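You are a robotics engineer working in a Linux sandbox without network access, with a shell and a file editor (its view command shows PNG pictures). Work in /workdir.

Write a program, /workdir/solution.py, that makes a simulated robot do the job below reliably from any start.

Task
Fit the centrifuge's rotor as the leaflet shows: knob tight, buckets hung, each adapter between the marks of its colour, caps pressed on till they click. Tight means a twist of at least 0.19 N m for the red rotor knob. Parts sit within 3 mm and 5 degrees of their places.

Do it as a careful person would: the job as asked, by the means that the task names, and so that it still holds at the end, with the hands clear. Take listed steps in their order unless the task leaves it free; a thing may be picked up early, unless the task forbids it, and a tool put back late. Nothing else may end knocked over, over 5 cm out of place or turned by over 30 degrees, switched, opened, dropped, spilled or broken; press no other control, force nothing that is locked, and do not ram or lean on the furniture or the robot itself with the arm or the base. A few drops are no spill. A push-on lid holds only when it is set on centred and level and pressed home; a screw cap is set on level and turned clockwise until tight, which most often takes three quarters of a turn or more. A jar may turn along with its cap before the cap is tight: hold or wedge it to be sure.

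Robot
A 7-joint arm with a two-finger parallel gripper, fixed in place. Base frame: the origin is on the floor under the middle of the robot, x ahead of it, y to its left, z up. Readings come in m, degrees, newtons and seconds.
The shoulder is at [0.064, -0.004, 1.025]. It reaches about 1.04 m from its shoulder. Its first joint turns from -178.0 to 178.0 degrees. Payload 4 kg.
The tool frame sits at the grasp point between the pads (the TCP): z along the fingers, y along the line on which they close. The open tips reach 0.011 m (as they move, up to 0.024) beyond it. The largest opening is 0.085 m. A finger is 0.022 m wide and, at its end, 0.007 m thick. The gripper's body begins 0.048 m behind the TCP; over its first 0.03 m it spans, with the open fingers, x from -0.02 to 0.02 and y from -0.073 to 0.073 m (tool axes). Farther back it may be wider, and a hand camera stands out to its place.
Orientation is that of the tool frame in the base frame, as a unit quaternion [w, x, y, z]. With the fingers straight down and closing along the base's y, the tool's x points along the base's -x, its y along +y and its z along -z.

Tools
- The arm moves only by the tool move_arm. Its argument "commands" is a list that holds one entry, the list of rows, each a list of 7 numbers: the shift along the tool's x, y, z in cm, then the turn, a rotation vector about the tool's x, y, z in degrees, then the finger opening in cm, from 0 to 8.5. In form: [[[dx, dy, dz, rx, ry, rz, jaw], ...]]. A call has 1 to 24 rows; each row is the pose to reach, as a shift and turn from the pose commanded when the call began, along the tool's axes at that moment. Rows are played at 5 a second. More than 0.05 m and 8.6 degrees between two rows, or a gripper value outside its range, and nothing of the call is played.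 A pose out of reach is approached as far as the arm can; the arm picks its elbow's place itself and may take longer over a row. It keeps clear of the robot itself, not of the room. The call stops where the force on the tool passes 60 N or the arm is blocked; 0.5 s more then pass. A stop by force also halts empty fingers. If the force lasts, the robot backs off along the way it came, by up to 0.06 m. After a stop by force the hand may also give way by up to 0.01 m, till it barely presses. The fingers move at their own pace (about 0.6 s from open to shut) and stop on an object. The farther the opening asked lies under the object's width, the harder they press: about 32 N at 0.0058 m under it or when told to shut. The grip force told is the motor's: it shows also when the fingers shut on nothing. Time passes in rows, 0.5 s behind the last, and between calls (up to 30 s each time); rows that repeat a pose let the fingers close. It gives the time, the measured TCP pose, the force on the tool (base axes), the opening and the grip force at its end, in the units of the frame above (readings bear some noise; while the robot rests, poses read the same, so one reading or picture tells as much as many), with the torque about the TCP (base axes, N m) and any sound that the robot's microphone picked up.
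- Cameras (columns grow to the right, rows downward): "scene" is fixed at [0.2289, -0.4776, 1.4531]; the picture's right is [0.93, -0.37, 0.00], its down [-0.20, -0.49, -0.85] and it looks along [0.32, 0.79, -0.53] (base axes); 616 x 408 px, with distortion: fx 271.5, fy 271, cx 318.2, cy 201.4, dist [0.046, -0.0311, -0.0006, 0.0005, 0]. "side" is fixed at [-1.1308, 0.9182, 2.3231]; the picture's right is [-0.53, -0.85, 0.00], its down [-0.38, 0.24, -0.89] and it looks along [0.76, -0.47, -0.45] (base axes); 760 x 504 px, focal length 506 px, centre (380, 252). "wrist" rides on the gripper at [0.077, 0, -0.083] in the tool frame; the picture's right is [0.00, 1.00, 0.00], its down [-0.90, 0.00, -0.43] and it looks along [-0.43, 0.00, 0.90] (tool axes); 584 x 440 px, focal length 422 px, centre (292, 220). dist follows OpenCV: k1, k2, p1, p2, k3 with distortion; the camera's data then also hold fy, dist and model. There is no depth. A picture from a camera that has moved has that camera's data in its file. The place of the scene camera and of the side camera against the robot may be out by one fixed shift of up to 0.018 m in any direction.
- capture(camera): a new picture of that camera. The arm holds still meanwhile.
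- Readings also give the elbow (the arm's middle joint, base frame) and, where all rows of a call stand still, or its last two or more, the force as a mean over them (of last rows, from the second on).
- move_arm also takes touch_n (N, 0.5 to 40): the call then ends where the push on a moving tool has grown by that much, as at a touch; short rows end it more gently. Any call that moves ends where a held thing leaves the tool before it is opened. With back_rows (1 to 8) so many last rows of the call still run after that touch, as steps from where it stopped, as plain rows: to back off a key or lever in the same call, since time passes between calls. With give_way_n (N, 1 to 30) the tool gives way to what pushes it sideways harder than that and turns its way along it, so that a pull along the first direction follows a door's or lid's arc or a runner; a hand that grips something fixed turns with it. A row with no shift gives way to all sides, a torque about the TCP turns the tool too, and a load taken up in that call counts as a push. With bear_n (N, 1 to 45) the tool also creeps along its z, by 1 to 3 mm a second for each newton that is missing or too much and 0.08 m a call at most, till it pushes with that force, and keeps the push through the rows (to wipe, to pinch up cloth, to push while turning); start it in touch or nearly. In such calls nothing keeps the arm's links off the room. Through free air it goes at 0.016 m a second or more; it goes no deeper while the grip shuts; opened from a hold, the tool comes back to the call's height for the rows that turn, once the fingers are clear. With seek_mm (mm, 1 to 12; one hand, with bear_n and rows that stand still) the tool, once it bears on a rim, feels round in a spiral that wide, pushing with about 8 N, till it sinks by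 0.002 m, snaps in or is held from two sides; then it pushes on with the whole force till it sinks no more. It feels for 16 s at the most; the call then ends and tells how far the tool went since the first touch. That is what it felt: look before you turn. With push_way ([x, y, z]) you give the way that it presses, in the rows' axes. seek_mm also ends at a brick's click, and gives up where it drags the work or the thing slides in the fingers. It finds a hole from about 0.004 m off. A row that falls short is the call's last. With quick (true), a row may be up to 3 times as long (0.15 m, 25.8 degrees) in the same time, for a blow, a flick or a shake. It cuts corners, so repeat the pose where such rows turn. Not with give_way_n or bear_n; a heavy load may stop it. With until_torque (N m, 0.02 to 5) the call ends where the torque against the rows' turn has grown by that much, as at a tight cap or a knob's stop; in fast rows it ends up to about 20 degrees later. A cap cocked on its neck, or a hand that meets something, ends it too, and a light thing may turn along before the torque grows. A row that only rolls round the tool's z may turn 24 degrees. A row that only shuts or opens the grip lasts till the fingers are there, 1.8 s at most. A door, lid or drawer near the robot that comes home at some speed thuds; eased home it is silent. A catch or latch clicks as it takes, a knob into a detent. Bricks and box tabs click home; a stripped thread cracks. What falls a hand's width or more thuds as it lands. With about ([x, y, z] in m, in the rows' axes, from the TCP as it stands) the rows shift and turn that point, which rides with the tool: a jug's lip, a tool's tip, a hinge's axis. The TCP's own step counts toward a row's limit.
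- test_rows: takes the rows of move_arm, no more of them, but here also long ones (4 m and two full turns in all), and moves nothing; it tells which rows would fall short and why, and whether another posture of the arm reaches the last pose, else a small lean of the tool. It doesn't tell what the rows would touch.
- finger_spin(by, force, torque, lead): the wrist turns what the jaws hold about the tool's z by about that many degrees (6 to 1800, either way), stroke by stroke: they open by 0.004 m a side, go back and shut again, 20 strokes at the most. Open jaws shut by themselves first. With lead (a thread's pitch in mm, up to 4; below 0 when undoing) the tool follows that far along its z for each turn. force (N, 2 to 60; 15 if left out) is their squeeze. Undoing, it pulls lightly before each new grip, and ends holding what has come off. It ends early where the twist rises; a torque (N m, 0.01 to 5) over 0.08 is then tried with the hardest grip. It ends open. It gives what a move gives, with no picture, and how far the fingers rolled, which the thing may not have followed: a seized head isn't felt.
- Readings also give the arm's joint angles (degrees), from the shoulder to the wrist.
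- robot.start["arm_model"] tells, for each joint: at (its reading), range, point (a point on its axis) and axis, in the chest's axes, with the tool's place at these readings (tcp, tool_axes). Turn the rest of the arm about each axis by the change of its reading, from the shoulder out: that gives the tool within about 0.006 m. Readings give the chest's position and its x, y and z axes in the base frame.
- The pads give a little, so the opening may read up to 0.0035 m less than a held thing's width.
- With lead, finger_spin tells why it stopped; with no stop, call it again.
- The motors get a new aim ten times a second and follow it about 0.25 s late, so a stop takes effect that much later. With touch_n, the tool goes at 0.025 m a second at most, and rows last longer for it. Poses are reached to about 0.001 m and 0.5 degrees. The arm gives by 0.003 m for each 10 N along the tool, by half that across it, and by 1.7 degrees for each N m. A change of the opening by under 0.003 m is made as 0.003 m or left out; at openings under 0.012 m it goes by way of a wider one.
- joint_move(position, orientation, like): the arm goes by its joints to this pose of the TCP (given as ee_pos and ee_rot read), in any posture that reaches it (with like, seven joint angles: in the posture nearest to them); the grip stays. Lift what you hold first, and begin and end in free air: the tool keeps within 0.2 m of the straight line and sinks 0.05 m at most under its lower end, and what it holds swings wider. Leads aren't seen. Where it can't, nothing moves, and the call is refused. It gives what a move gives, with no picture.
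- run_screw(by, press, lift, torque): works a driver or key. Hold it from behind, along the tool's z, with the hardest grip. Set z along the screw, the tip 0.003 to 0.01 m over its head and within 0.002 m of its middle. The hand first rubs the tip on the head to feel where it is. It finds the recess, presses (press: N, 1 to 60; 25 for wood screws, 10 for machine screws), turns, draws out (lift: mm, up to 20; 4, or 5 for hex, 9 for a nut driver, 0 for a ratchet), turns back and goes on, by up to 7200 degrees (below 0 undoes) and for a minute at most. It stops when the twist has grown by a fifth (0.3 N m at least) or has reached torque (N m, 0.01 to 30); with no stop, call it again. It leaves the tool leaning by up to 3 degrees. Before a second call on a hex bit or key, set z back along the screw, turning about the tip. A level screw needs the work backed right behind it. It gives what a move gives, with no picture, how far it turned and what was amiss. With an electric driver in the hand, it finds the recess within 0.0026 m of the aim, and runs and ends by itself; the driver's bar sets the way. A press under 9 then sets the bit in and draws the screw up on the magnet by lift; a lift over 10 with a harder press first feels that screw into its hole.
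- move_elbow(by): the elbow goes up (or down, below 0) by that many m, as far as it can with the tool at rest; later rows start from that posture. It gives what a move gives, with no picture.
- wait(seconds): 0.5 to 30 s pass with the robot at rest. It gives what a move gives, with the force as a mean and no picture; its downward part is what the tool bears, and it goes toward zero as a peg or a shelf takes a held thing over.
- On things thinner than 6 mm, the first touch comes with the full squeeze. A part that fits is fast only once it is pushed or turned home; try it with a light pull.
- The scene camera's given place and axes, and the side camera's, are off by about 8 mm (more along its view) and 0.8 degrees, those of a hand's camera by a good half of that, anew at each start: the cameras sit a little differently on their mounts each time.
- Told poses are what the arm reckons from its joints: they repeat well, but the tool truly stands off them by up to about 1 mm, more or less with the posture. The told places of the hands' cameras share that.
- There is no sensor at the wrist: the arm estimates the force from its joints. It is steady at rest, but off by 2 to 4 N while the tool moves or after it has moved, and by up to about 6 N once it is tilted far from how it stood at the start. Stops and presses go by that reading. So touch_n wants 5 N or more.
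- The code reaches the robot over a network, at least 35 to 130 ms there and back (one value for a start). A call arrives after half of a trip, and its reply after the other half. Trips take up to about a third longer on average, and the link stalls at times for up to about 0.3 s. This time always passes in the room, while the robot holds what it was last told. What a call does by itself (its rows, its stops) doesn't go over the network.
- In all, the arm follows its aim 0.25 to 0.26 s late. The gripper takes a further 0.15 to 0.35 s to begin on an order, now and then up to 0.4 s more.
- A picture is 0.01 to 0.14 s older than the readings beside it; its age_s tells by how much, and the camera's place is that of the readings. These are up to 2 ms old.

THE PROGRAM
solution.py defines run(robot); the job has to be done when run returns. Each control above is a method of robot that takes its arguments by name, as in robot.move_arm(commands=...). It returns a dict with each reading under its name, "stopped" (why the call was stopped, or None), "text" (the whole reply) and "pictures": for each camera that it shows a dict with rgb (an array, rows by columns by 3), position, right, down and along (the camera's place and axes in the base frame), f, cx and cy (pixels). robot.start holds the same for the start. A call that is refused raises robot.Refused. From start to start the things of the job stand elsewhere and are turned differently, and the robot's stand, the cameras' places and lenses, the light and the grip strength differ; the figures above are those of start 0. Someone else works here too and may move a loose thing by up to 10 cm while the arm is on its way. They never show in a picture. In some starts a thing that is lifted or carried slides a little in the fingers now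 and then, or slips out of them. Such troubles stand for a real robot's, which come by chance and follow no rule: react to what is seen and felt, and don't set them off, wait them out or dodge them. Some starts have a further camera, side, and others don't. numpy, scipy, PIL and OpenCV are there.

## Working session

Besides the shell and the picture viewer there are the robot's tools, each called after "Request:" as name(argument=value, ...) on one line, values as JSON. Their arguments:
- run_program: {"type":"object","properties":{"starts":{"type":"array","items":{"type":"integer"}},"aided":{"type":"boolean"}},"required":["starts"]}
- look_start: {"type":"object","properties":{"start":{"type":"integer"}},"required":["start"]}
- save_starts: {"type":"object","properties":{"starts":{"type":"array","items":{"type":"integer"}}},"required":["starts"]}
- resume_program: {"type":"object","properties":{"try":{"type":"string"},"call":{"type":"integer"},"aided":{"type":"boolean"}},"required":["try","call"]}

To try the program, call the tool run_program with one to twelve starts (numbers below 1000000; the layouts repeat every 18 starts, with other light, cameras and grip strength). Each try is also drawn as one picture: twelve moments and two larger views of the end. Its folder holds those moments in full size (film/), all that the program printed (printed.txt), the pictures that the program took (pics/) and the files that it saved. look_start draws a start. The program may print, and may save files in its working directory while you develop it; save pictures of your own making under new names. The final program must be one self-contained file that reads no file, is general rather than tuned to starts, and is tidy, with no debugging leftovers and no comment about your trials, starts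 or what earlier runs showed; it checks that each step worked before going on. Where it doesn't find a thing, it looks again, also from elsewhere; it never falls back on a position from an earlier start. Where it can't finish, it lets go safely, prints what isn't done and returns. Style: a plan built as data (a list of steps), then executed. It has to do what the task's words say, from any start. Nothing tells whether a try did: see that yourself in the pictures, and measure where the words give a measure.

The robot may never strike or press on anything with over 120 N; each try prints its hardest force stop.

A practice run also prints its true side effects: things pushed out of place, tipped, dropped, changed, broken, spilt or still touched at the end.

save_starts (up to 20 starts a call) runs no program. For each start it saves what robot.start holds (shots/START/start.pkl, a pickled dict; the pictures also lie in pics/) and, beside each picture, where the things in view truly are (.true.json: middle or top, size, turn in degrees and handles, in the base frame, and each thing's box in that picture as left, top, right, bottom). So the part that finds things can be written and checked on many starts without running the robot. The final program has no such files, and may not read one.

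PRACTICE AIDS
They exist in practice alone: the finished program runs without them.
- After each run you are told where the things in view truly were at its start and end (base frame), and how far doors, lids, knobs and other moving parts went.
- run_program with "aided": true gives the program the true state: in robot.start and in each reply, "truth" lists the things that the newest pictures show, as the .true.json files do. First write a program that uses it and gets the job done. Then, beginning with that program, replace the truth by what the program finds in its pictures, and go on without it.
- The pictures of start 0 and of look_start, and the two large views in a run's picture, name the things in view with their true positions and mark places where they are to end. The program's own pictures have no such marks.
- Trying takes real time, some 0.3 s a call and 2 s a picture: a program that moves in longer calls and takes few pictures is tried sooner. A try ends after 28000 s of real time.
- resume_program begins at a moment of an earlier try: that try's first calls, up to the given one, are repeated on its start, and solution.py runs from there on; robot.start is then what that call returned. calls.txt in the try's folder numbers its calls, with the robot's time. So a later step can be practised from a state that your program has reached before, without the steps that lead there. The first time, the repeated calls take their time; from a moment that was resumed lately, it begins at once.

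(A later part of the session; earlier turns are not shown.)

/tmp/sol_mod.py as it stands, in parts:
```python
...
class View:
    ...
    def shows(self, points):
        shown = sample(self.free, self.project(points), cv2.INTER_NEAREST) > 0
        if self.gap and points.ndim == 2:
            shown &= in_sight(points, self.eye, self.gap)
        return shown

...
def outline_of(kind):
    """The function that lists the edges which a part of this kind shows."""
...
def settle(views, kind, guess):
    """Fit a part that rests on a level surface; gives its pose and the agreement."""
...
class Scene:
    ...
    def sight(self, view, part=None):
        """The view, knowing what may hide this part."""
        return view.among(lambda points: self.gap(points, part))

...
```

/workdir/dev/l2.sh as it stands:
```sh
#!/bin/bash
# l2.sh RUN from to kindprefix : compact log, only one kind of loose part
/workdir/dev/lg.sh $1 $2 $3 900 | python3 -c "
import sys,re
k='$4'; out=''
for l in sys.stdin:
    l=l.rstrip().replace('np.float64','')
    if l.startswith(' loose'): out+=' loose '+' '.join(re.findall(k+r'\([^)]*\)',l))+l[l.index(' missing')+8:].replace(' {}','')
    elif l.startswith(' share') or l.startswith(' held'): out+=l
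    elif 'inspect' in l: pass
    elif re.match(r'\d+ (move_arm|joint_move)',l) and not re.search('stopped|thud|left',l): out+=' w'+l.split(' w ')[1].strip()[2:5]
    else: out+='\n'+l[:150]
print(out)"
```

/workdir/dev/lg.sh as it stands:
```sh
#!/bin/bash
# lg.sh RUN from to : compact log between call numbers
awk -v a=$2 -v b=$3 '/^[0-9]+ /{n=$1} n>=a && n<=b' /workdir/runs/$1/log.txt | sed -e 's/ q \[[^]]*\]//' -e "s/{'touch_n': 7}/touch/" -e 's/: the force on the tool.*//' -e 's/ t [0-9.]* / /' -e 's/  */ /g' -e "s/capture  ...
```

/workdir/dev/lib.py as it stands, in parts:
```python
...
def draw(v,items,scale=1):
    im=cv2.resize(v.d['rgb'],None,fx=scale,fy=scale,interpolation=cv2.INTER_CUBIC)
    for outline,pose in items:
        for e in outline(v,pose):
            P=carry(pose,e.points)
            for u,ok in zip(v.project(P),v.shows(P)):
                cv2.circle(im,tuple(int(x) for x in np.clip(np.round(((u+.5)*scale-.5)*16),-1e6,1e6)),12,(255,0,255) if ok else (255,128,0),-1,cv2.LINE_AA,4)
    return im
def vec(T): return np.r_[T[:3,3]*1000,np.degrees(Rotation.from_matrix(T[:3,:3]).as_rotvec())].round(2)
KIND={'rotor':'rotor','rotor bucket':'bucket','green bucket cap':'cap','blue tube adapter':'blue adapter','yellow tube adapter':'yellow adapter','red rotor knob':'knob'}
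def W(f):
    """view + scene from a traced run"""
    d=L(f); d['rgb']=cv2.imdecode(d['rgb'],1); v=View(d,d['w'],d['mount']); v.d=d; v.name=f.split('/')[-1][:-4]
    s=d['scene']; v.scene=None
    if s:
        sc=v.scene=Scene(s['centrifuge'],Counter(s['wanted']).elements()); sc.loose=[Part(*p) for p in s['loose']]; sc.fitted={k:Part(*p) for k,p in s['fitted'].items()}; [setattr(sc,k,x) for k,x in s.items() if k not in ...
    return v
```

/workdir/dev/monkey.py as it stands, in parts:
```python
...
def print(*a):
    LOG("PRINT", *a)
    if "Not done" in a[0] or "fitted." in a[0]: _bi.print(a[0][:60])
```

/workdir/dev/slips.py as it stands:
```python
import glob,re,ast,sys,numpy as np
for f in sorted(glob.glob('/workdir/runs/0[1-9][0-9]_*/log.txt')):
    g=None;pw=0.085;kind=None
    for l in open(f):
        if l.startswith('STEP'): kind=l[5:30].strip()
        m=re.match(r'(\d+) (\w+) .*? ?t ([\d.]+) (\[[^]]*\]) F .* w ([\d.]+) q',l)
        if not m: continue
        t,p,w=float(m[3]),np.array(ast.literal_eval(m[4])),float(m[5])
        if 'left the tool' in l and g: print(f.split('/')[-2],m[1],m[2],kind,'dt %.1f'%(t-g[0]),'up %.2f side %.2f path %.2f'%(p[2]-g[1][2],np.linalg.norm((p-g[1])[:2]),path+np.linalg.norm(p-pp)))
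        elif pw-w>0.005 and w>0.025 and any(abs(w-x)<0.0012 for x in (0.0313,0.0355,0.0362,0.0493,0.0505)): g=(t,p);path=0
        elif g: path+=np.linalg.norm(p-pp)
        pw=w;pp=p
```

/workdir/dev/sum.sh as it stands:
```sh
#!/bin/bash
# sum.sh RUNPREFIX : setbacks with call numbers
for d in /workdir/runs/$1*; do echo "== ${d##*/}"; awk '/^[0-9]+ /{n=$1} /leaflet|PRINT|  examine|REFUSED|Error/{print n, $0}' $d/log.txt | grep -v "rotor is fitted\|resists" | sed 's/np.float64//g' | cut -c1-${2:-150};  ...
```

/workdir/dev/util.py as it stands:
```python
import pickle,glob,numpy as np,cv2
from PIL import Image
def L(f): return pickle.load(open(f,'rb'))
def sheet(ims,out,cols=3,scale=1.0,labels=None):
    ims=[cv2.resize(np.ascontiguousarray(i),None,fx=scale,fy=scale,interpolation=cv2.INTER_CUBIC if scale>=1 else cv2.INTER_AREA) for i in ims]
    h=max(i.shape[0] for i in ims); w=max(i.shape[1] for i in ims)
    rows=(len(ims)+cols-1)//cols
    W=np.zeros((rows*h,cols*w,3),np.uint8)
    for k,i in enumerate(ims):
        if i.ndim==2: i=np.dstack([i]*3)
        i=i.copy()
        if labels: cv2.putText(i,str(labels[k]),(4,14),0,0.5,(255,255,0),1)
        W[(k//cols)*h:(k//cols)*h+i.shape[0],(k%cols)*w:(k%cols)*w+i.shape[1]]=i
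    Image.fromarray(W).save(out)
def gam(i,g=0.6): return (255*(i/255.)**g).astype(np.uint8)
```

Request:
run_program(starts=[41,42,43,44,45,46,47,48,49,50,51,52], aided=true)

```text
start 41: the program ran to its end; ended at 1030 s after 495 calls; force stops 0; side effects: none; picture: runs/023_start41/film.png
truly, at the start (base frame, m): rotor middle [0.229, 0.437, 0.755], turned 35.0 degrees; rotor bucket middle [0.472, 0.044, 0.778], turned -57.0 degrees; rotor bucket middle [0.536, -0.026, 0.778], turned -50.0 degrees; blue tube adapter middle [0.373, 0.643, 0.783], turned 55.0 degrees; rotor bucket middle [0.548, 0.141, 0.778], turned -61.0 degrees; yellow tube adapter middle [0.275, 0.679, 0.783], turned -46.0 degrees; rotor bucket middle [0.605, 0.061, 0.778], turned -18.0 degrees; blue tube adapter middle [0.161, 0.614, 0.783], turned -76.0 degrees; red rotor knob middle [0.095, 0.535, 0.75], turned -74.0 degrees; green bucket cap middle [0.685, 0.252, 0.753], turned 34.0 degrees; green bucket cap middle [0.69, 0.124, 0.753], turned -40.0 degrees; green bucket cap middle [0.622, -0.059, 0.753], turned -42.0 degrees; green bucket cap middle [0.766, 0.035, 0.753], turned -46.0 degrees; swing-out centrifuge lid middle [0.587, 0.429, 1.038], turned to 115.0 degrees (shut 0.0, open 115.0)
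truly, at the end (base frame, m): rotor middle [0.444, 0.308, 0.847], turned -48.0 degrees; rotor bucket middle [0.398, 0.266, 0.828], turned 43.0 degrees; rotor bucket middle [0.485, 0.261, 0.828], turned -47.0 degrees; rotor bucket middle [0.403, 0.353, 0.828], turned -48.0 degrees; rotor bucket middle [0.491, 0.349, 0.828], turned -138.0 degrees; red rotor knob middle [0.444, 0.308, 0.872], turned -134.0 degrees; green bucket cap middle [0.403, 0.353, 0.873], turned 114.0 degrees; green bucket cap middle [0.491, 0.349, 0.873], turned 180.0 degrees; green bucket cap middle [0.398, 0.266, 0.873], turned -2.0 degrees; green bucket cap middle [0.485, 0.261, 0.873], turned -7.0 degrees; swing-out centrifuge lid middle [0.587, 0.429, 1.038], turned to 115.0 degrees (shut 0.0, open 115.0)
truly, parts that move: swing-out centrifuge lid turns from 0 (shut) to 115 (open) degrees: 115 at the start, 10.8 to 115 on the way, 115 at the end
The knob resists with about 0.53 N m.
The rotor is fitted.
calls 495 cpu 124

start 42: the program ran to its end; ended at 951 s after 452 calls; force stops 0; side effects: none; picture: runs/023_start42/film.png
truly, at the start (base frame, m): rotor middle [0.287, 0.455, 0.755], turned -24.0 degrees; rotor bucket middle [0.555, 0.106, 0.778], turned -35.0 degrees; yellow tube adapter middle [0.402, 0.539, 0.783], turned -46.0 degrees; rotor bucket middle [0.608, 0.053, 0.778], turned -45.0 degrees; blue tube adapter middle [0.356, 0.573, 0.783], turned -39.0 degrees; rotor bucket middle [0.614, 0.225, 0.778], turned -170.0 degrees; yellow tube adapter middle [0.231, 0.68, 0.783], turned 107.0 degrees; rotor bucket middle [0.671, 0.12, 0.778], turned -55.0 degrees; blue tube adapter middle [0.199, 0.607, 0.783], turned -116.0 degrees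; red rotor knob middle [0.133, 0.505, 0.75], turned -52.0 degrees; green bucket cap middle [0.808, 0.182, 0.753], turned -73.0 degrees; green bucket cap middle [0.734, -0.009, 0.753], turned 136.0 degrees; green bucket cap middle [0.775, 0.08, 0.753], turned 66.0 degrees; swing-out centrifuge lid middle [0.627, 0.483, 1.038], turned to 115.0 degrees (shut 0.0, open 115.0)
truly, at the end (base frame, m): rotor middle [0.498, 0.346, 0.847], turned -43.0 degrees; rotor bucket middle [0.457, 0.301, 0.828], turned 48.0 degrees; rotor bucket middle [0.453, 0.388, 0.828], turned -41.0 degrees; rotor bucket middle [0.54, 0.393, 0.828], turned 49.0 degrees; rotor bucket middle [0.544, 0.305, 0.828], turned -42.0 degrees; red rotor knob middle [0.499, 0.346, 0.872], turned -86.0 degrees; green bucket cap middle [0.457, 0.301, 0.873], turned 107.0 degrees; green bucket cap middle [0.544, 0.305, 0.873], turned -33.0 degrees; green bucket cap middle [0.453, 0.388, 0.873], turned 157.0 degrees; green bucket cap middle [0.54, 0.393, 0.873], turned -56.0 degrees; swing-out centrifuge lid middle [0.627, 0.483, 1.038], turned to 115.0 degrees (shut 0.0, open 115.0)
truly, parts that move: swing-out centrifuge lid turns from 0 (shut) to 115 (open) degrees: 115 at the start, 115 to 115 on the way, 115 at the end
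The knob resists with about 0.38 N m.
The rotor is fitted.
calls 452 cpu 111

start 43: the program ran to its end; ended at 996 s after 476 calls; force stops 0; side effects: none; picture: runs/023_start43/film.png
truly, at the start (base frame, m): rotor middle [0.233, 0.425, 0.755], turned -64.0 degrees; rotor bucket middle [0.473, 0.008, 0.778], turned -50.0 degrees; yellow tube adapter middle [0.377, 0.497, 0.783], turned -77.0 degrees; rotor bucket middle [0.53, -0.035, 0.778], turned -50.0 degrees; blue tube adapter middle [0.339, 0.571, 0.783], turned -72.0 degrees; rotor bucket middle [0.535, 0.075, 0.778], turned -69.0 degrees; yellow tube adapter middle [0.281, 0.63, 0.783], turned -138.0 degrees; rotor bucket middle [0.622, 0.04, 0.778], turned -64.0 degrees; blue tube adapter middle [0.15, 0.595, 0.783], turned -69.0 degrees; red rotor knob middle [0.06, 0.508, 0.75], turned -52.0 degrees; green bucket cap middle [0.685, 0.24, 0.753], turned -66.0 degrees; green bucket cap middle [0.586, 0.186, 0.753], turned -62.0 degrees; green bucket cap middle [0.592, -0.094, 0.753], turned 154.0 degrees; green bucket cap middle [0.716, -0.054, 0.753], turned -39.0 degrees; swing-out centrifuge lid middle [0.583, 0.392, 1.038], turned to 115.0 degrees (shut 0.0, open 115.0)
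truly, at the end (base frame, m): rotor middle [0.439, 0.272, 0.847], turned -52.0 degrees; rotor bucket middle [0.488, 0.31, 0.828], turned -142.0 degrees; rotor bucket middle [0.4, 0.319, 0.828], turned -52.0 degrees; rotor bucket middle [0.39, 0.233, 0.828], turned -142.0 degrees; rotor bucket middle [0.478, 0.223, 0.828], turned -51.0 degrees; red rotor knob middle [0.438, 0.272, 0.872], turned -112.0 degrees; green bucket cap middle [0.4, 0.319, 0.873], turned 15.0 degrees; green bucket cap middle [0.39, 0.233, 0.873], turned -2.0 degrees; green bucket cap middle [0.478, 0.223, 0.873], turned -166.0 degrees; green bucket cap middle [0.488, 0.31, 0.873], turned -159.0 degrees; swing-out centrifuge lid middle [0.583, 0.392, 1.038], turned to 115.0 degrees (shut 0.0, open 115.0)
truly, parts that move: swing-out centrifuge lid turns from 0 (shut) to 115 (open) degrees: 115 at the start, 115 to 115 on the way, 115 at the end
The knob resists with about 0.53 N m.
The rotor is fitted.
calls 476 cpu 142

start 44: the program ran to its end; ended at 1032 s after 349 calls; force stops 0; side effects: none; picture: runs/023_start44/film.png
truly, at the start (base frame, m): rotor middle [0.205, 0.504, 0.755], turned -47.0 degrees; rotor bucket middle [0.476, 0.16, 0.778], turned -53.0 degrees; yellow tube adapter middle [0.347, 0.577, 0.783], turned -58.0 degrees; rotor bucket middle [0.565, 0.076, 0.778], turned -46.0 degrees; blue tube adapter middle [0.42, 0.646, 0.783], turned -56.0 degrees; rotor bucket middle [0.538, 0.217, 0.778], turned -39.0 degrees; yellow tube adapter middle [0.248, 0.729, 0.783], turned -57.0 degrees; rotor bucket middle [0.604, 0.152, 0.778], turned -43.0 degrees; blue tube adapter middle [0.125, 0.614, 0.783], turned 151.0 degrees; red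 rotor knob middle [0.023, 0.532, 0.75], turned -38.0 degrees; green bucket cap middle [0.623, 0.252, 0.753], turned -51.0 degrees; green bucket cap middle [0.626, -0.011, 0.753], turned -59.0 degrees; green bucket cap middle [0.72, 0.212, 0.753], turned -25.0 degrees
truly, at the end (base frame, m): rotor middle [0.237, 0.534, 0.755], turned -46.0 degrees; rotor bucket middle [0.476, 0.16, 0.778], turned -53.0 degrees; yellow tube adapter middle [0.347, 0.577, 0.783], turned -58.0 degrees; rotor bucket middle [0.565, 0.076, 0.778], turned -46.0 degrees; blue tube adapter middle [0.42, 0.646, 0.783], turned -56.0 degrees; rotor bucket middle [0.538, 0.217, 0.778], turned -39.0 degrees; yellow tube adapter middle [0.248, 0.729, 0.783], turned -57.0 degrees; rotor bucket middle [0.604, 0.152, 0.778], turned -43.0 degrees; blue tube adapter middle [0.125, 0.614, 0.783], turned 151.0 degrees; red rotor knob middle [0.023, 0.532, 0.75], turned -38.0 degrees; green bucket cap middle [0.623, 0.252, 0.753], turned -51.0 degrees; green bucket cap middle [0.7, 0.358, 0.753], turned 26.0 degrees; green bucket cap middle [0.626, -0.011, 0.753], turned -59.0 degrees; green bucket cap middle [0.72, 0.212, 0.753], turned -25.0 degrees; swing-out centrifuge lid middle [0.561, 0.49, 1.038], turned to 115.0 degrees (shut 0.0, open 115.0); rotor run book middle [0.921, 0.384, 0.746], turned -23.0 degrees
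truly, parts that move: swing-out centrifuge lid turns from 0 (shut) to 115 (open) degrees: 115 at the start, 115 to 115 on the way, 115 at the end
set the rotor on the spindle: the part slipped out of the fingers
set the rotor on the spindle: the part was not found
set the rotor on the spindle: the part was not found
set the rotor on the spindle: the part was not found
set the rotor on the spindle: the part was not found
set the rotor on the spindle: the part was not found
set the rotor on the spindle: the part was not found
set the rotor on the spindle: the part was not found
set the rotor on the spindle: the part was not found
set the rotor on the spindle: the part was not found
set the rotor on the spindle: the part was not found
set the rotor on the spindle: the part was not found
Not done: set the rotor on the spindle; set the knob on the stud; tighten the knob; hang bucket 1; hang bucket 2; hang bucket 3; hang bucket 4; put blue adapter 1 between the blue marks; put blue adapter 2 between the blue marks; put yellow adapter 1 between the yellow marks; put yellow adapter 2 between the yellow marks; set cap 1 on; set cap 2 on; set cap 3 on; set cap 4 on; press cap 1 till it clicks; press cap 2 till it clicks; press cap 3 till it clicks; press cap 4 till it clicks; check that every part sits in its place
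calls 349 cpu 289

start 45: the program ran to its end; ended at 1389 s after 677 calls; force stops 0; side effects: none; picture: runs/023_start45/film.png
truly, at the start (base frame, m): rotor middle [0.242, 0.416, 0.755], turned -70.0 degrees; rotor bucket middle [0.461, 0.051, 0.778], turned -7.0 degrees; yellow tube adapter middle [0.398, 0.497, 0.783], turned -61.0 degrees; rotor bucket middle [0.539, -0.026, 0.778], turned -50.0 degrees; blue tube adapter middle [0.368, 0.571, 0.783], turned -149.0 degrees; rotor bucket middle [0.56, 0.128, 0.778], turned -27.0 degrees; yellow tube adapter middle [0.247, 0.643, 0.783], turned -59.0 degrees; rotor bucket middle [0.629, 0.042, 0.778], turned -57.0 degrees; blue tube adapter middle [0.192, 0.615, 0.783], turned -41.0 degrees; red rotor knob middle [0.13, 0.537, 0.75], turned -20.0 degrees; green bucket cap middle [0.698, 0.246, 0.753], turned -45.0 degrees; green bucket cap middle [0.724, 0.083, 0.753], turned -46.0 degrees; green bucket cap middle [0.59, -0.11, 0.753], turned -36.0 degrees; green bucket cap middle [0.708, -0.064, 0.753], turned 20.0 degrees; swing-out centrifuge lid middle [0.598, 0.392, 1.038], turned to 115.0 degrees (shut 0.0, open 115.0)
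truly, at the end (base frame, m): rotor middle [0.452, 0.276, 0.847], turned -53.0 degrees; rotor bucket middle [0.49, 0.227, 0.828], turned 127.0 degrees; yellow tube adapter middle [0.49, 0.227, 0.837], turned -121.0 degrees; rotor bucket middle [0.403, 0.237, 0.828], turned -143.0 degrees; blue tube adapter middle [0.502, 0.313, 0.837], turned 28.0 degrees; rotor bucket middle [0.502, 0.313, 0.828], turned -143.0 degrees; yellow tube adapter middle [0.416, 0.326, 0.837], turned -80.0 degrees; rotor bucket middle [0.416, 0.326, 0.828], turned -51.0 degrees; blue tube adapter middle [0.402, 0.237, 0.837], turned -145.0 degrees; red rotor knob middle [0.452, 0.275, 0.872], turned -62.0 degrees; green bucket cap middle [0.49, 0.227, 0.873], turned -4.0 degrees; green bucket cap middle [0.502, 0.313, 0.873], turned 133.0 degrees; green bucket cap middle [0.403, 0.237, 0.873], turned 5.0 degrees; green bucket cap middle [0.416, 0.326, 0.873], turned 61.0 degrees; swing-out centrifuge lid middle [0.598, 0.392, 1.038], turned to 115.0 degrees (shut 0.0, open 115.0); leaflet middle [0.506, 0.693, 0.873], turned -40.0 degrees
truly, parts that move: swing-out centrifuge lid turns from 0 (shut) to 115 (open) degrees: 115 at the start, 115 to 115 on the way, 115 at the end
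set the rotor on the spindle: the part slipped out of the fingers
The knob resists with about 0.46 N m.
hang bucket 3: the bucket does not go down into its place
hang bucket 4: things have moved around the bucket
put blue adapter 2 between the blue marks: the part slipped out of the fingers
put blue adapter 2 between the blue marks: the part slipped out of the fingers
put blue adapter 2 between the blue marks: the part slipped out of the fingers
The rotor is fitted.
calls 677 cpu 163

start 46: the program ran to its end; ended at 948 s after 466 calls; force stops 0; side effects: none; picture: runs/023_start46/film.png
truly, at the start (base frame, m): rotor middle [0.29, 0.34, 0.755], turned -48.0 degrees; rotor bucket middle [0.556, 0.021, 0.778], turned -49.0 degrees; yellow tube adapter middle [0.431, 0.477, 0.783], turned -56.0 degrees; rotor bucket middle [0.593, -0.046, 0.778], turned -64.0 degrees; blue tube adapter middle [0.372, 0.509, 0.783], turned -27.0 degrees; rotor bucket middle [0.602, 0.103, 0.778], turned -44.0 degrees; yellow tube adapter middle [0.449, 0.554, 0.783], turned -61.0 degrees; rotor bucket middle [0.656, 0.052, 0.778], turned -59.0 degrees; blue tube adapter middle [0.235, 0.486, 0.783], turned -36.0 degrees; red rotor knob middle [0.138, 0.486, 0.75], turned -44.0 degrees; green bucket cap middle [0.759, 0.269, 0.753], turned 37.0 degrees; green bucket cap middle [0.773, 0.111, 0.753], turned -70.0 degrees; green bucket cap middle [0.679, -0.086, 0.753], turned -65.0 degrees; green bucket cap middle [0.822, 0.024, 0.753], turned -65.0 degrees
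truly, at the end (base frame, m): rotor middle [0.497, 0.241, 0.847], turned -48.0 degrees; rotor bucket middle [0.54, 0.197, 0.828], turned -49.0 degrees; rotor bucket middle [0.452, 0.2, 0.828], turned 43.0 degrees; rotor bucket middle [0.542, 0.284, 0.828], turned -137.0 degrees; rotor bucket middle [0.456, 0.288, 0.828], turned -46.0 degrees; red rotor knob middle [0.496, 0.241, 0.872], turned -82.0 degrees; green bucket cap middle [0.452, 0.2, 0.873], turned -44.0 degrees; green bucket cap middle [0.542, 0.284, 0.873], turned 170.0 degrees; green bucket cap middle [0.456, 0.288, 0.873], turned -45.0 degrees; green bucket cap middle [0.54, 0.197, 0.873], turned -46.0 degrees; swing-out centrifuge lid middle [0.636, 0.367, 1.038], turned to 115.0 degrees (shut 0.0, open 115.0)
truly, parts that move: swing-out centrifuge lid turns from 0 (shut) to 115 (open) degrees: 115 at the start, 115 to 115 on the way, 115 at the end
The knob resists with about 0.59 N m.
The rotor is fitted.
calls 466 cpu 121

start 47: the program ran to its end; ended at 1037 s after 497 calls; force stops 0; side effects: none; picture: runs/023_start47/film.png
truly, at the start (base frame, m): rotor middle [0.203, 0.458, 0.755], turned -35.0 degrees; rotor bucket middle [0.476, 0.175, 0.778], turned -57.0 degrees; rotor bucket middle [0.562, 0.138, 0.778], turned -47.0 degrees; rotor bucket middle [0.531, 0.249, 0.778], turned -20.0 degrees; yellow tube adapter middle [0.171, 0.678, 0.783], turned -39.0 degrees; rotor bucket middle [0.632, 0.226, 0.778], turned -43.0 degrees; blue tube adapter middle [0.119, 0.639, 0.783], turned -15.0 degrees; red rotor knob middle [0.06, 0.515, 0.75], turned 82.0 degrees; green bucket cap middle [0.701, 0.413, 0.753], turned -33.0 degrees; green bucket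 cap middle [0.747, 0.317, 0.753], turned -113.0 degrees; green bucket cap middle [0.663, 0.018, 0.753], turned -48.0 degrees; green bucket cap middle [0.714, 0.183, 0.753], turned -24.0 degrees
truly, at the end (base frame, m): rotor middle [0.437, 0.388, 0.847], turned -38.0 degrees; rotor bucket middle [0.398, 0.34, 0.828], turned 52.0 degrees; rotor bucket middle [0.485, 0.349, 0.828], turned -36.0 degrees; rotor bucket middle [0.474, 0.437, 0.828], turned -128.0 degrees; red rotor knob middle [0.437, 0.388, 0.872], turned 32.0 degrees; green bucket cap middle [0.389, 0.427, 0.873], turned -32.0 degrees; green bucket cap middle [0.485, 0.349, 0.873], turned -113.0 degrees; green bucket cap middle [0.398, 0.34, 0.873], turned -8.0 degrees; green bucket cap middle [0.474, 0.437, 0.873], turned -144.0 degrees; swing-out centrifuge lid middle [0.555, 0.533, 1.038], turned to 115.0 degrees (shut 0.0, open 115.0)
truly, parts that move: swing-out centrifuge lid turns from 0 (shut) to 115 (open) degrees: 115 at the start, 10.6 to 115 on the way, 115 at the end
The knob resists with about 0.50 N m.
The rotor is fitted.
calls 497 cpu 114

start 48: the program ran to its end; ended at 967 s after 475 calls; force stops 0; side effects: none; picture: runs/023_start48/film.png
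truly, at the start (base frame, m): rotor middle [0.287, 0.429, 0.755], turned -30.0 degrees; rotor bucket middle [0.567, 0.101, 0.778], turned -26.0 degrees; yellow tube adapter middle [0.421, 0.589, 0.783], turned -17.0 degrees; rotor bucket middle [0.673, 0.052, 0.778], turned -28.0 degrees; blue tube adapter middle [0.359, 0.557, 0.783], turned -149.0 degrees; rotor bucket middle [0.644, 0.183, 0.778], turned -33.0 degrees; yellow tube adapter middle [0.368, 0.641, 0.783], turned -29.0 degrees; rotor bucket middle [0.726, 0.127, 0.778], turned -10.0 degrees; blue tube adapter middle [0.259, 0.617, 0.783], turned 57.0 degrees; red rotor knob middle [0.113, 0.505, 0.75], turned -21.0 degrees; green bucket cap middle [0.771, 0.37, 0.753], turned -23.0 degrees; green bucket cap middle [0.712, 0.235, 0.753], turned -42.0 degrees; green bucket cap middle [0.73, -0.042, 0.753], turned -60.0 degrees; green bucket cap middle [0.804, 0.189, 0.753], turned -33.0 degrees
truly, at the end (base frame, m): rotor middle [0.525, 0.33, 0.847], turned -40.0 degrees; rotor bucket middle [0.486, 0.283, 0.828], turned 51.0 degrees; yellow tube adapter middle [0.574, 0.29, 0.837], turned -56.0 degrees; rotor bucket middle [0.479, 0.37, 0.828], turned -40.0 degrees; blue tube adapter middle [0.566, 0.377, 0.837], turned 52.0 degrees; rotor bucket middle [0.574, 0.29, 0.828], turned -40.0 degrees; yellow tube adapter middle [0.479, 0.369, 0.837], turned -49.0 degrees; rotor bucket middle [0.566, 0.377, 0.828], turned -130.0 degrees; blue tube adapter middle [0.486, 0.283, 0.837], turned 16.0 degrees; red rotor knob middle [0.525, 0.331, 0.872], turned -71.0 degrees; green bucket cap middle [0.486, 0.283, 0.873], turned 178.0 degrees; green bucket cap middle [0.566, 0.377, 0.873], turned -102.0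 degrees; green bucket cap middle [0.479, 0.37, 0.873], turned -36.0 degrees; green bucket cap middle [0.574, 0.29, 0.873], turned -13.0 degrees; swing-out centrifuge lid middle [0.647, 0.474, 1.038], turned to 115.0 degrees (shut 0.0, open 115.0)
truly, parts that move: swing-out centrifuge lid turns from 0 (shut) to 115 (open) degrees: 115 at the start, 115 to 115 on the way, 115 at the end
The knob resists with about 0.54 N m.
The rotor is fitted.
calls 475 cpu 117

start 49: the program ran to its end; ended at 959 s after 474 calls; force stops 0; side effects: none; picture: runs/023_start49/film.png
truly, at the start (base frame, m): rotor middle [0.31, 0.435, 0.755], turned -50.0 degrees; rotor bucket middle [0.503, 0.092, 0.778], turned -51.0 degrees; yellow tube adapter middle [0.429, 0.521, 0.783], turned -47.0 degrees; rotor bucket middle [0.569, -0.012, 0.778], turned -37.0 degrees; blue tube adapter middle [0.369, 0.551, 0.783], turned 168.0 degrees; rotor bucket middle [0.576, 0.157, 0.778], turned -21.0 degrees; yellow tube adapter middle [0.296, 0.678, 0.783], turned -48.0 degrees; rotor bucket middle [0.64, 0.064, 0.778], turned -28.0 degrees; blue tube adapter middle [0.197, 0.554, 0.783], turned 80.0 degrees; red rotor knob middle [0.111, 0.496, 0.75], turned -14.0 degrees; green bucket cap middle [0.728, 0.218, 0.753], turned 166.0 degrees; green bucket cap middle [0.763, 0.09, 0.753], turned -46.0 degrees; green bucket cap middle [0.63, -0.067, 0.753], turned -34.0 degrees; green bucket cap middle [0.834, 0.046, 0.753], turned -28.0 degrees; swing-out centrifuge lid middle [0.633, 0.43, 1.038], turned to 115.0 degrees (shut 0.0, open 115.0)
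truly, at the end (base frame, m): rotor middle [0.491, 0.307, 0.847], turned -49.0 degrees; rotor bucket middle [0.443, 0.266, 0.828], turned 41.0 degrees; yellow tube adapter middle [0.451, 0.353, 0.837], turned -107.0 degrees; rotor bucket middle [0.451, 0.353, 0.828], turned -48.0 degrees; blue tube adapter middle [0.538, 0.348, 0.837], turned 27.0 degrees; rotor bucket middle [0.532, 0.26, 0.828], turned 131.0 degrees; yellow tube adapter middle [0.532, 0.26, 0.837], turned -88.0 degrees; rotor bucket middle [0.538, 0.348, 0.828], turned -138.0 degrees; blue tube adapter middle [0.443, 0.266, 0.837], turned 40.0 degrees; red rotor knob middle [0.491, 0.307, 0.872], turned -52.0 degrees; green bucket cap middle [0.538, 0.348, 0.873], turned 26.0 degrees; green bucket cap middle [0.451, 0.353, 0.873], turned -45.0 degrees; green bucket cap middle [0.443, 0.266, 0.873], turned 6.0 degrees; green bucket cap middle [0.532, 0.26, 0.873], turned 11.0 degrees; swing-out centrifuge lid middle [0.633, 0.43, 1.038], turned to 115.0 degrees (shut 0.0, open 115.0)
truly, parts that move: swing-out centrifuge lid turns from 0 (shut) to 115 (open) degrees: 115 at the start, 115 to 115 on the way, 115 at the end
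The knob resists with about 0.52 N m.
set cap 2 on: things have moved around the cap
The rotor is fitted.
calls 474 cpu 117

start 50: the program ran to its end; ended at 989 s after 468 calls; force stops 0; side effects: none; picture: runs/023_start50/film.png
truly, at the start (base frame, m): rotor middle [0.27, 0.321, 0.755], turned 2.0 degrees; rotor bucket middle [0.542, -0.016, 0.778], turned -56.0 degrees; rotor bucket middle [0.61, -0.06, 0.778], turned -31.0 degrees; blue tube adapter middle [0.395, 0.418, 0.783], turned -180.0 degrees; rotor bucket middle [0.63, 0.06, 0.778], turned -40.0 degrees; yellow tube adapter middle [0.27, 0.523, 0.783], turned -42.0 degrees; rotor bucket middle [0.696, -0.005, 0.778], turned -58.0 degrees; blue tube adapter middle [0.335, 0.464, 0.783], turned -45.0 degrees; red rotor knob middle [0.224, 0.485, 0.75], turned -74.0 degrees; green bucket cap middle [0.741, 0.262, 0.753], turned -34.0 degrees; green bucket cap middle [0.777, 0.056, 0.753], turned -13.0 degrees; green bucket cap middle [0.699, -0.151, 0.753], turned -69.0 degrees; green bucket cap middle [0.83, -0.052, 0.753], turned -61.0 degrees; swing-out centrifuge lid middle [0.639, 0.348, 1.038], turned to 115.0 degrees (shut 0.0, open 115.0)
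truly, at the end (base frame, m): rotor middle [0.505, 0.217, 0.847], turned -45.0 degrees; rotor bucket middle [0.461, 0.174, 0.828], turned 45.0 degrees; rotor bucket middle [0.549, 0.173, 0.828], turned -45.0 degrees; rotor bucket middle [0.548, 0.262, 0.828], turned -136.0 degrees; rotor bucket middle [0.461, 0.262, 0.828], turned -45.0 degrees; red rotor knob middle [0.505, 0.217, 0.872], turned -110.0 degrees; green bucket cap middle [0.461, 0.174, 0.873], turned 126.0 degrees; green bucket cap middle [0.548, 0.262, 0.873], turned -133.0 degrees; green bucket cap middle [0.461, 0.262, 0.873], turned -8.0 degrees; green bucket cap middle [0.549, 0.173, 0.873], turned -41.0 degrees; swing-out centrifuge lid middle [0.639, 0.348, 1.038], turned to 115.0 degrees (shut 0.0, open 115.0)
truly, parts that move: swing-out centrifuge lid turns from 0 (shut) to 115 (open) degrees: 115 at the start, 115 to 115 on the way, 115 at the end
The knob resists with about 0.58 N m.
The rotor is fitted.
calls 468 cpu 123

start 51: the program ran to its end; ended at 1167 s after 563 calls; force stops 0; side effects: none; picture: runs/023_start51/film.png
truly, at the start (base frame, m): rotor middle [0.206, 0.467, 0.755], turned -51.0 degrees; rotor bucket middle [0.515, 0.118, 0.778], turned -44.0 degrees; yellow tube adapter middle [0.351, 0.535, 0.783], turned -48.0 degrees; rotor bucket middle [0.55, 0.028, 0.778], turned -41.0 degrees; blue tube adapter middle [0.303, 0.59, 0.783], turned -66.0 degrees; rotor bucket middle [0.57, 0.187, 0.778], turned -33.0 degrees; yellow tube adapter middle [0.264, 0.699, 0.783], turned -18.0 degrees; rotor bucket middle [0.637, 0.112, 0.778], turned -42.0 degrees; blue tube adapter middle [0.133, 0.621, 0.783], turned -64.0 degrees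; red rotor knob middle [0.043, 0.53, 0.75], turned -61.0 degrees; green bucket cap middle [0.689, 0.341, 0.753], turned -59.0 degrees; green bucket cap middle [0.716, 0.189, 0.753], turned -14.0 degrees; green bucket cap middle [0.66, -0.024, 0.753], turned 175.0 degrees; green bucket cap middle [0.723, 0.069, 0.753], turned -13.0 degrees; swing-out centrifuge lid middle [0.554, 0.479, 1.038], turned to 115.0 degrees (shut 0.0, open 115.0)
truly, at the end (base frame, m): rotor middle [0.426, 0.342, 0.847], turned -43.0 degrees; rotor bucket middle [0.381, 0.385, 0.828], turned -43.0 degrees; rotor bucket middle [0.471, 0.3, 0.828], turned -42.0 degrees; rotor bucket middle [0.468, 0.388, 0.828], turned -132.0 degrees; rotor bucket middle [0.384, 0.297, 0.828], turned -132.0 degrees; red rotor knob middle [0.426, 0.343, 0.872], turned -114.0 degrees; green bucket cap middle [0.471, 0.3, 0.873], turned 41.0 degrees; green bucket cap middle [0.468, 0.388, 0.873], turned -133.0 degrees; green bucket cap middle [0.384, 0.297, 0.873], turned -145.0 degrees; green bucket cap middle [0.381, 0.385, 0.873], turned 47.0 degrees; swing-out centrifuge lid middle [0.554, 0.479, 1.038], turned to 115.0 degrees (shut 0.0, open 115.0)
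truly, parts that move: swing-out centrifuge lid turns from 0 (shut) to 115 (open) degrees: 115 at the start, 115 to 115 on the way, 115 at the end
The knob resists with about 0.35 N m.
hang bucket 2: the part slipped out of the fingers
hang bucket 4: things have moved around the bucket
set cap 1 on: things have moved around the cap
The rotor is fitted.
calls 563 cpu 153

start 52: the program ran to its end; ended at 952 s after 460 calls; force stops 0; side effects: none; picture: runs/023_start52/film.png
truly, at the start (base frame, m): rotor middle [0.353, 0.356, 0.755], turned -143.0 degrees; rotor bucket middle [0.576, -0.024, 0.778], turned -54.0 degrees; yellow tube adapter middle [0.522, 0.497, 0.783], turned 33.0 degrees; rotor bucket middle [0.659, -0.058, 0.778], turned -43.0 degrees; blue tube adapter middle [0.453, 0.547, 0.783], turned -31.0 degrees; rotor bucket middle [0.643, 0.039, 0.778], turned -58.0 degrees; yellow tube adapter middle [0.348, 0.591, 0.783], turned 85.0 degrees; rotor bucket middle [0.754, 0.004, 0.778], turned -51.0 degrees; blue tube adapter middle [0.284, 0.464, 0.783], turned -35.0 degrees; red rotor knob middle [0.2, 0.506, 0.75], turned -17.0 degrees; green bucket cap middle [0.783, 0.153, 0.753], turned -34.0 degrees; green bucket cap middle [0.887, 0.129, 0.753], turned -84.0 degrees; green bucket cap middle [0.7, -0.122, 0.753], turned -54.0 degrees; green bucket cap middle [0.873, -0.043, 0.753], turned 2.0 degrees
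truly, at the end (base frame, m): rotor middle [0.554, 0.238, 0.847], turned 133.0 degrees; rotor bucket middle [0.599, 0.28, 0.828], turned -138.0 degrees; rotor bucket middle [0.507, 0.197, 0.828], turned 42.0 degrees; rotor bucket middle [0.511, 0.283, 0.828], turned -48.0 degrees; rotor bucket middle [0.594, 0.192, 0.828], turned -47.0 degrees; red rotor knob middle [0.554, 0.238, 0.872], turned -96.0 degrees; green bucket cap middle [0.507, 0.197, 0.873], turned -94.0 degrees; green bucket cap middle [0.599, 0.28, 0.873], turned -69.0 degrees; green bucket cap middle [0.511, 0.283, 0.873], turned 11.0 degrees; green bucket cap middle [0.594, 0.192, 0.873], turned 2.0 degrees; swing-out centrifuge lid middle [0.696, 0.36, 1.038], turned to 115.0 degrees (shut 0.0, open 115.0)
truly, parts that move: swing-out centrifuge lid turns from 0 (shut) to 115 (open) degrees: 115 at the start, 115 to 115 on the way, 115 at the end
The knob resists with about 0.42 N m.
The rotor is fitted.
calls 460 cpu 114
```

```bash
cd /workdir && export OMP_NUM_THREADS=1; dev/l2.sh 023_start44 30 75 rot | cut -c1-190; python dev/slips.py | grep 023_; dev/sum.sh 023 140 | grep -v "^[0-9]* PRINT set the rotor on the spindle: the part was not\|leaflet" | awk '/^==/{p=($2!="023_start44")} p'
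```

```text
 w052
31 cap loose rot(-49,265) w052
33 cap loose rot(-49,265) w036 w036 w036
37 move_arm [0.2395, 0.539, 0.9639] F [-0.4, 0.9, -0.1] M -0.03 w 0.0 thud stopped in row 7: the held thing left the tool; the commande
PRINT set the rotor on the spindle: the part slipped out of the fingers w0 w0 w085
41 cap loose rot(-9,261) w085
43 cap w085 w085
46 cap
 examine rotor [((0.57), 28), ((0.21), -167), ((0.08), -221), ((0.07), -222)]
 examined 0.57 0 w085
48 cap loose  {'rotor': 1} w085
50 cap loose  {'rotor': 1} w085
52 cap loose  {'rotor': 1} w085
54 cap loose  {'rotor': 1} w085
56 cap loose  {'rotor': 1} w085
58 cap loose  {'rotor': 1} w085
60 cap loose  {'rotor': 1} w085
62 cap loose  {'rotor': 1} w085
64 cap loose  {'rotor': 1}
STEP set the rotor on the spindle
PRINT set the rotor on the spindle: the part was not found w085
66 cap loose  {'rotor': 1} w085
68 cap loose rot(-8,261) w085
70 cap w085 w085
73 cap
 examine rotor [((0.55), 9), ((0.2), -162), ((0.09), -212), ((0.09), -214)]
 examined 0.55 177 w085
75 cap loose  {'rotor': 1}
023_start44 37 move_arm set the rotor on the spin dt 4.3 up 0.17 side 0.05 path 0.22
023_start45 36 move_arm set the rotor on the spin dt 2.7 up 0.01 side 0.08 path 0.09
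023_start45 212 joint_move hang bucket 3 dt 53.1 up 0.18 side 0.17 path 1.29
023_start45 343 move_arm put blue adapter 2 betwee dt 2.9 up 0.09 side 0.00 path 0.09
023_start45 363 move_arm put blue adapter 2 betwee dt 3.8 up 0.17 side 0.00 path 0.17
023_start45 405 joint_move put blue adapter 2 betwee dt 13.9 up 0.24 side 0.13 path 0.34
023_start51 148 move_arm hang bucket 2 dt 2.9 up 0.11 side 0.00 path 0.11
== 023_start41
== 023_start42
== 023_start43
== 023_start45
36 PRINT set the rotor on the spindle: the part slipped out of the fingers
45    examine rotor [((0.99), 197), ((0.16), -141), ((0.06), -220), ((0.08), -208)]
45    examined 0.99 0
210 PRINT hang bucket 3: the bucket does not go down into its place
220    examine bucket [((0.1), -127), ((0.19), -36), ((0.82), 82), ((0.36), -61)]
220    examined 0.82 88
272 PRINT hang bucket 4: things have moved around the bucket
279    examine bucket [((0.67), 62), ((0.36), -2), ((0.21), -101), ((0.22), -99)]
279    examined 0.67 0
343 PRINT put blue adapter 2 between the blue marks: the part slipped out of the fingers
352    examine blue adapter [((0.16), -91), ((0.23), -56), ((1.0), 109), ((0.89), 99)]
352    examined 1.0 90
363 PRINT put blue adapter 2 between the blue marks: the part slipped out of the fingers
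371    examine blue adapter [((0.17), -92), ((0.22), -56), ((0.88), 96), ((1.0), 108)]
371    examined 1.0 90
405 PRINT put blue adapter 2 between the blue marks: the part slipped out of the fingers
413    examine blue adapter [((0.08), -117), ((0.08), -85), ((0.84), 82), ((0.97), 97)]
413    examined 0.97 90
== 023_start46
== 023_start47
== 023_start48
== 023_start49
343 PRINT set cap 2 on: things have moved around the cap
351    examine cap [((0.91), 81), ((0.71), 44), ((0.17), -74), ((0.2), -52)]
351    examined 0.91 0
== 023_start50
== 023_start51
148 PRINT hang bucket 2: the part slipped out of the fingers
156    examine bucket [((0.18), -99), ((0.26), -24), ((0.92), 108), ((0.33), -64)]
156    examined 0.92 88
260 PRINT hang bucket 4: things have moved around the bucket
268    examine bucket [((0.79), 86), ((0.5), -1), ((0.1), -137), ((0.17), -103)]
268    examined 0.79 0
403 PRINT set cap 1 on: things have moved around the cap
413    examine cap [((0.98), 93), ((0.76), 52), ((0.18), -76), ((0.2), -55)]
413    examined 0.98 0
== 023_start52
```

```bash
cd /workdir && export OMP_NUM_THREADS=1 && cat > /tmp/t.py <<'E'
import sys; sys.path.insert(0,'/workdir/dev')
from lib import *
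ims=[];lab=[]
for run,ns,kind in (('023_start44',(43,46),'rotor'),('023_start45',(272,),'bucket'),('023_start45',(277,279),'bucket'),('023_start51',(260,),'bucket')):
    for n in ns:
        v=W(f'/workdir/runs/{run}/{n:04d}.pkl'); sc=v.scene
        p=[p for p in sc.loose if p.kind==kind][-1]; s=sc.sight(v,p); q,sh=settle([s],kind,p.pose)
        print(run,n,round(sh,2),vec(inv(p.pose)@q),p.middle,[t['centre'] for t in v.d['truth'] if KIND.get(t['name'])==kind and t['centre'][2]<.8],s.shows(p.skin).mean())
        ims.append(draw(s,[(outline_of(kind),p.pose)])); lab.append(run+' %d'%n)
sheet(ims,'/workdir/v/a.png',3,1,lab)
E
python /tmp/t.py; dev/l2.sh 023_start45 176 214 buc | cut -c1-190
```

```text
023_start44 43 1.0 [-6.98 -0.03 -0.   -0.    0.   -0.14] [0.2374 0.5342 0.765 ] [[0.237, 0.534, 0.755]] 1.0
023_start44 46 1.0 [ 6.87  0.56  0.   -0.   -0.   -0.2 ] [0.2374 0.5342 0.765 ] [[0.237, 0.534, 0.755]] 0.9459459459459459
023_start45 272 0.04 [-2.67 -0.56  0.   -0.   -0.   -0.  ] [0.5949 0.0854 0.7783] [[0.589, 0.08, 0.778]] 1.0
023_start45 277 0.79 [ 0.17  0.49  0.    0.    0.   19.58] [0.5887 0.0798 0.7783] [[0.589, 0.08, 0.778]] 1.0
023_start45 279 0.7 [-0.37 -0.07 -0.   -0.   -0.    1.21] [0.5887 0.0798 0.7783] [[0.589, 0.08, 0.778]] 1.0
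023_start51 260 0.27 [-5.63 -3.11  0.    0.   -0.    9.23] [0.604  0.1499 0.7778] [[0.604, 0.14, 0.778]] 1.0
 w043 w043
178 cap share 0.8 held bucket in cf [ -9.9 -283.7 161.1 -1.3 0.5 -89. ] in hand [-11.4 0.9 55.3] [ 0.5 -1.1] w043
180 cap share 0.79 held bucket in cf [ 0.1 -61.9 171.5 -0.5 -0.2 -89.7] in hand [-11.7 0.9 55.7] [ 0.4 -1.6] w043
182 cap share 0.78 held bucket in cf [ 0.5 -61.3 112.5 0.2 0.1 -90.2] in hand [-11.7 0.8 55.7] [ 0.5 -1.4]
183 move_arm touch [0.5019, 0.2267, 0.8922] F [1.0, -0.3, 1.1] M -0.07 w 0.0435 stopped in row 14
184 move_arm touch [0.5016, 0.2267, 0.8919] F [0.6, 0.1, -1.0] M -0.06 w 0.0435 stopped in row 3
185 cap share 0.78 held bucket in cf [ -1.8 -59.2 57.9 0.1 2.3 -89.9] in hand [-13.7 0.3 55.6] [ 2.6 -1.1] w043 w043
188 cap share 0.73 held bucket in cf [ 0.7 -62.4 113.1 0.5 -0.1 -89.9] in hand [-13.4 0.1 55.4] [ 2.3 -0.7]
189 move_arm touch [0.5024, 0.2262, 0.8923] F [-0.4, 0.1, 1.2] M -0.11 w 0.0435 stopped in row 13
190 move_arm touch [0.5024, 0.2262, 0.8922] F [-0.3, 0.7, 1.4] M -0.06 w 0.0435 stopped in row 2
191 cap share 0.8 held bucket in cf [ -1.7 -61.4 57.7 -0.5 1.9 -89.9] in hand [-14.8 0.3 55.7] [ 4.2 -1. ] w043 w043
194 cap share 0.72 held bucket in cf [ -0.3 -62.6 113.5 -0.3 -0. -90. ] in hand [-14.5 0.3 55.5] [ 3.9 -1.1]
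195 move_arm touch [0.502, 0.226, 0.8924] F [0.5, 0.4, 0.3] M 0.02 w 0.0435 stopped in row 13
196 move_arm touch [0.5017, 0.2258, 0.8923] F [-0.1, 0.0, 0.7] M 0.14 w 0.0435 stopped in row 2
197 cap share 0.76 held bucket in cf [ -0. -62.1 58.7 0.1 0.9 -90. ] in hand [-14.1 0.1 54.4] [ 4.6 -0.7] w043 w043
200 cap share 0.81 held bucket in cf [ -0.3 -61.5 111.5 0.6 -0.5 -90.5] in hand [-14.8 -0. 55.3] [ 3.9 -0.4]
201 move_arm touch [0.5015, 0.2259, 0.8924] F [-0.4, -0.1, 1.2] M -0.11 w 0.0433 stopped in row 13
202 move_arm touch [0.5016, 0.226, 0.8922] F [-0.3, -0.7, 1.2] M -0.03 w 0.0433 stopped in row 3
203 cap share 0.79 held bucket in cf [ -0.4 -61.5 58.9 0.1 1.2 -89.9] in hand [-14.4 -0.3 54.2] [ 5. -0.1] w043 w043
206 cap share 0.72 held bucket in cf [ 0.3 -61.6 112.7 -0.2 -0.1 -89.9] in hand [-14.4 -0.4 54. ] [ 5. -0.1]
207 move_arm touch [0.5002, 0.2261, 0.8924] F [-0.3, -0.1, 1.7] M 0.04 w 0.0433 stopped in row 13
208 move_arm touch [0.5002, 0.226, 0.8923] F [0.6, -0.6, 1.5] M -0.06 w 0.0433 stopped in row 3
209 cap share 0.78 held bucket in cf [ -1.7 -61.5 58.1 -0.6 0.9 -89.9] in hand [-15.4 -0.2 54.4] [ 5.9 -0.4] w043
PRINT hang bucket 3: the bucket does not go down into its place w043
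212 joint_move [0.5703, 0.1458, 1.0062] F [-0.7, -0.1, -0.7] M -0.16 w 0.0 thud the held thing left the tool; the commanded pose is now the w0 w084
```

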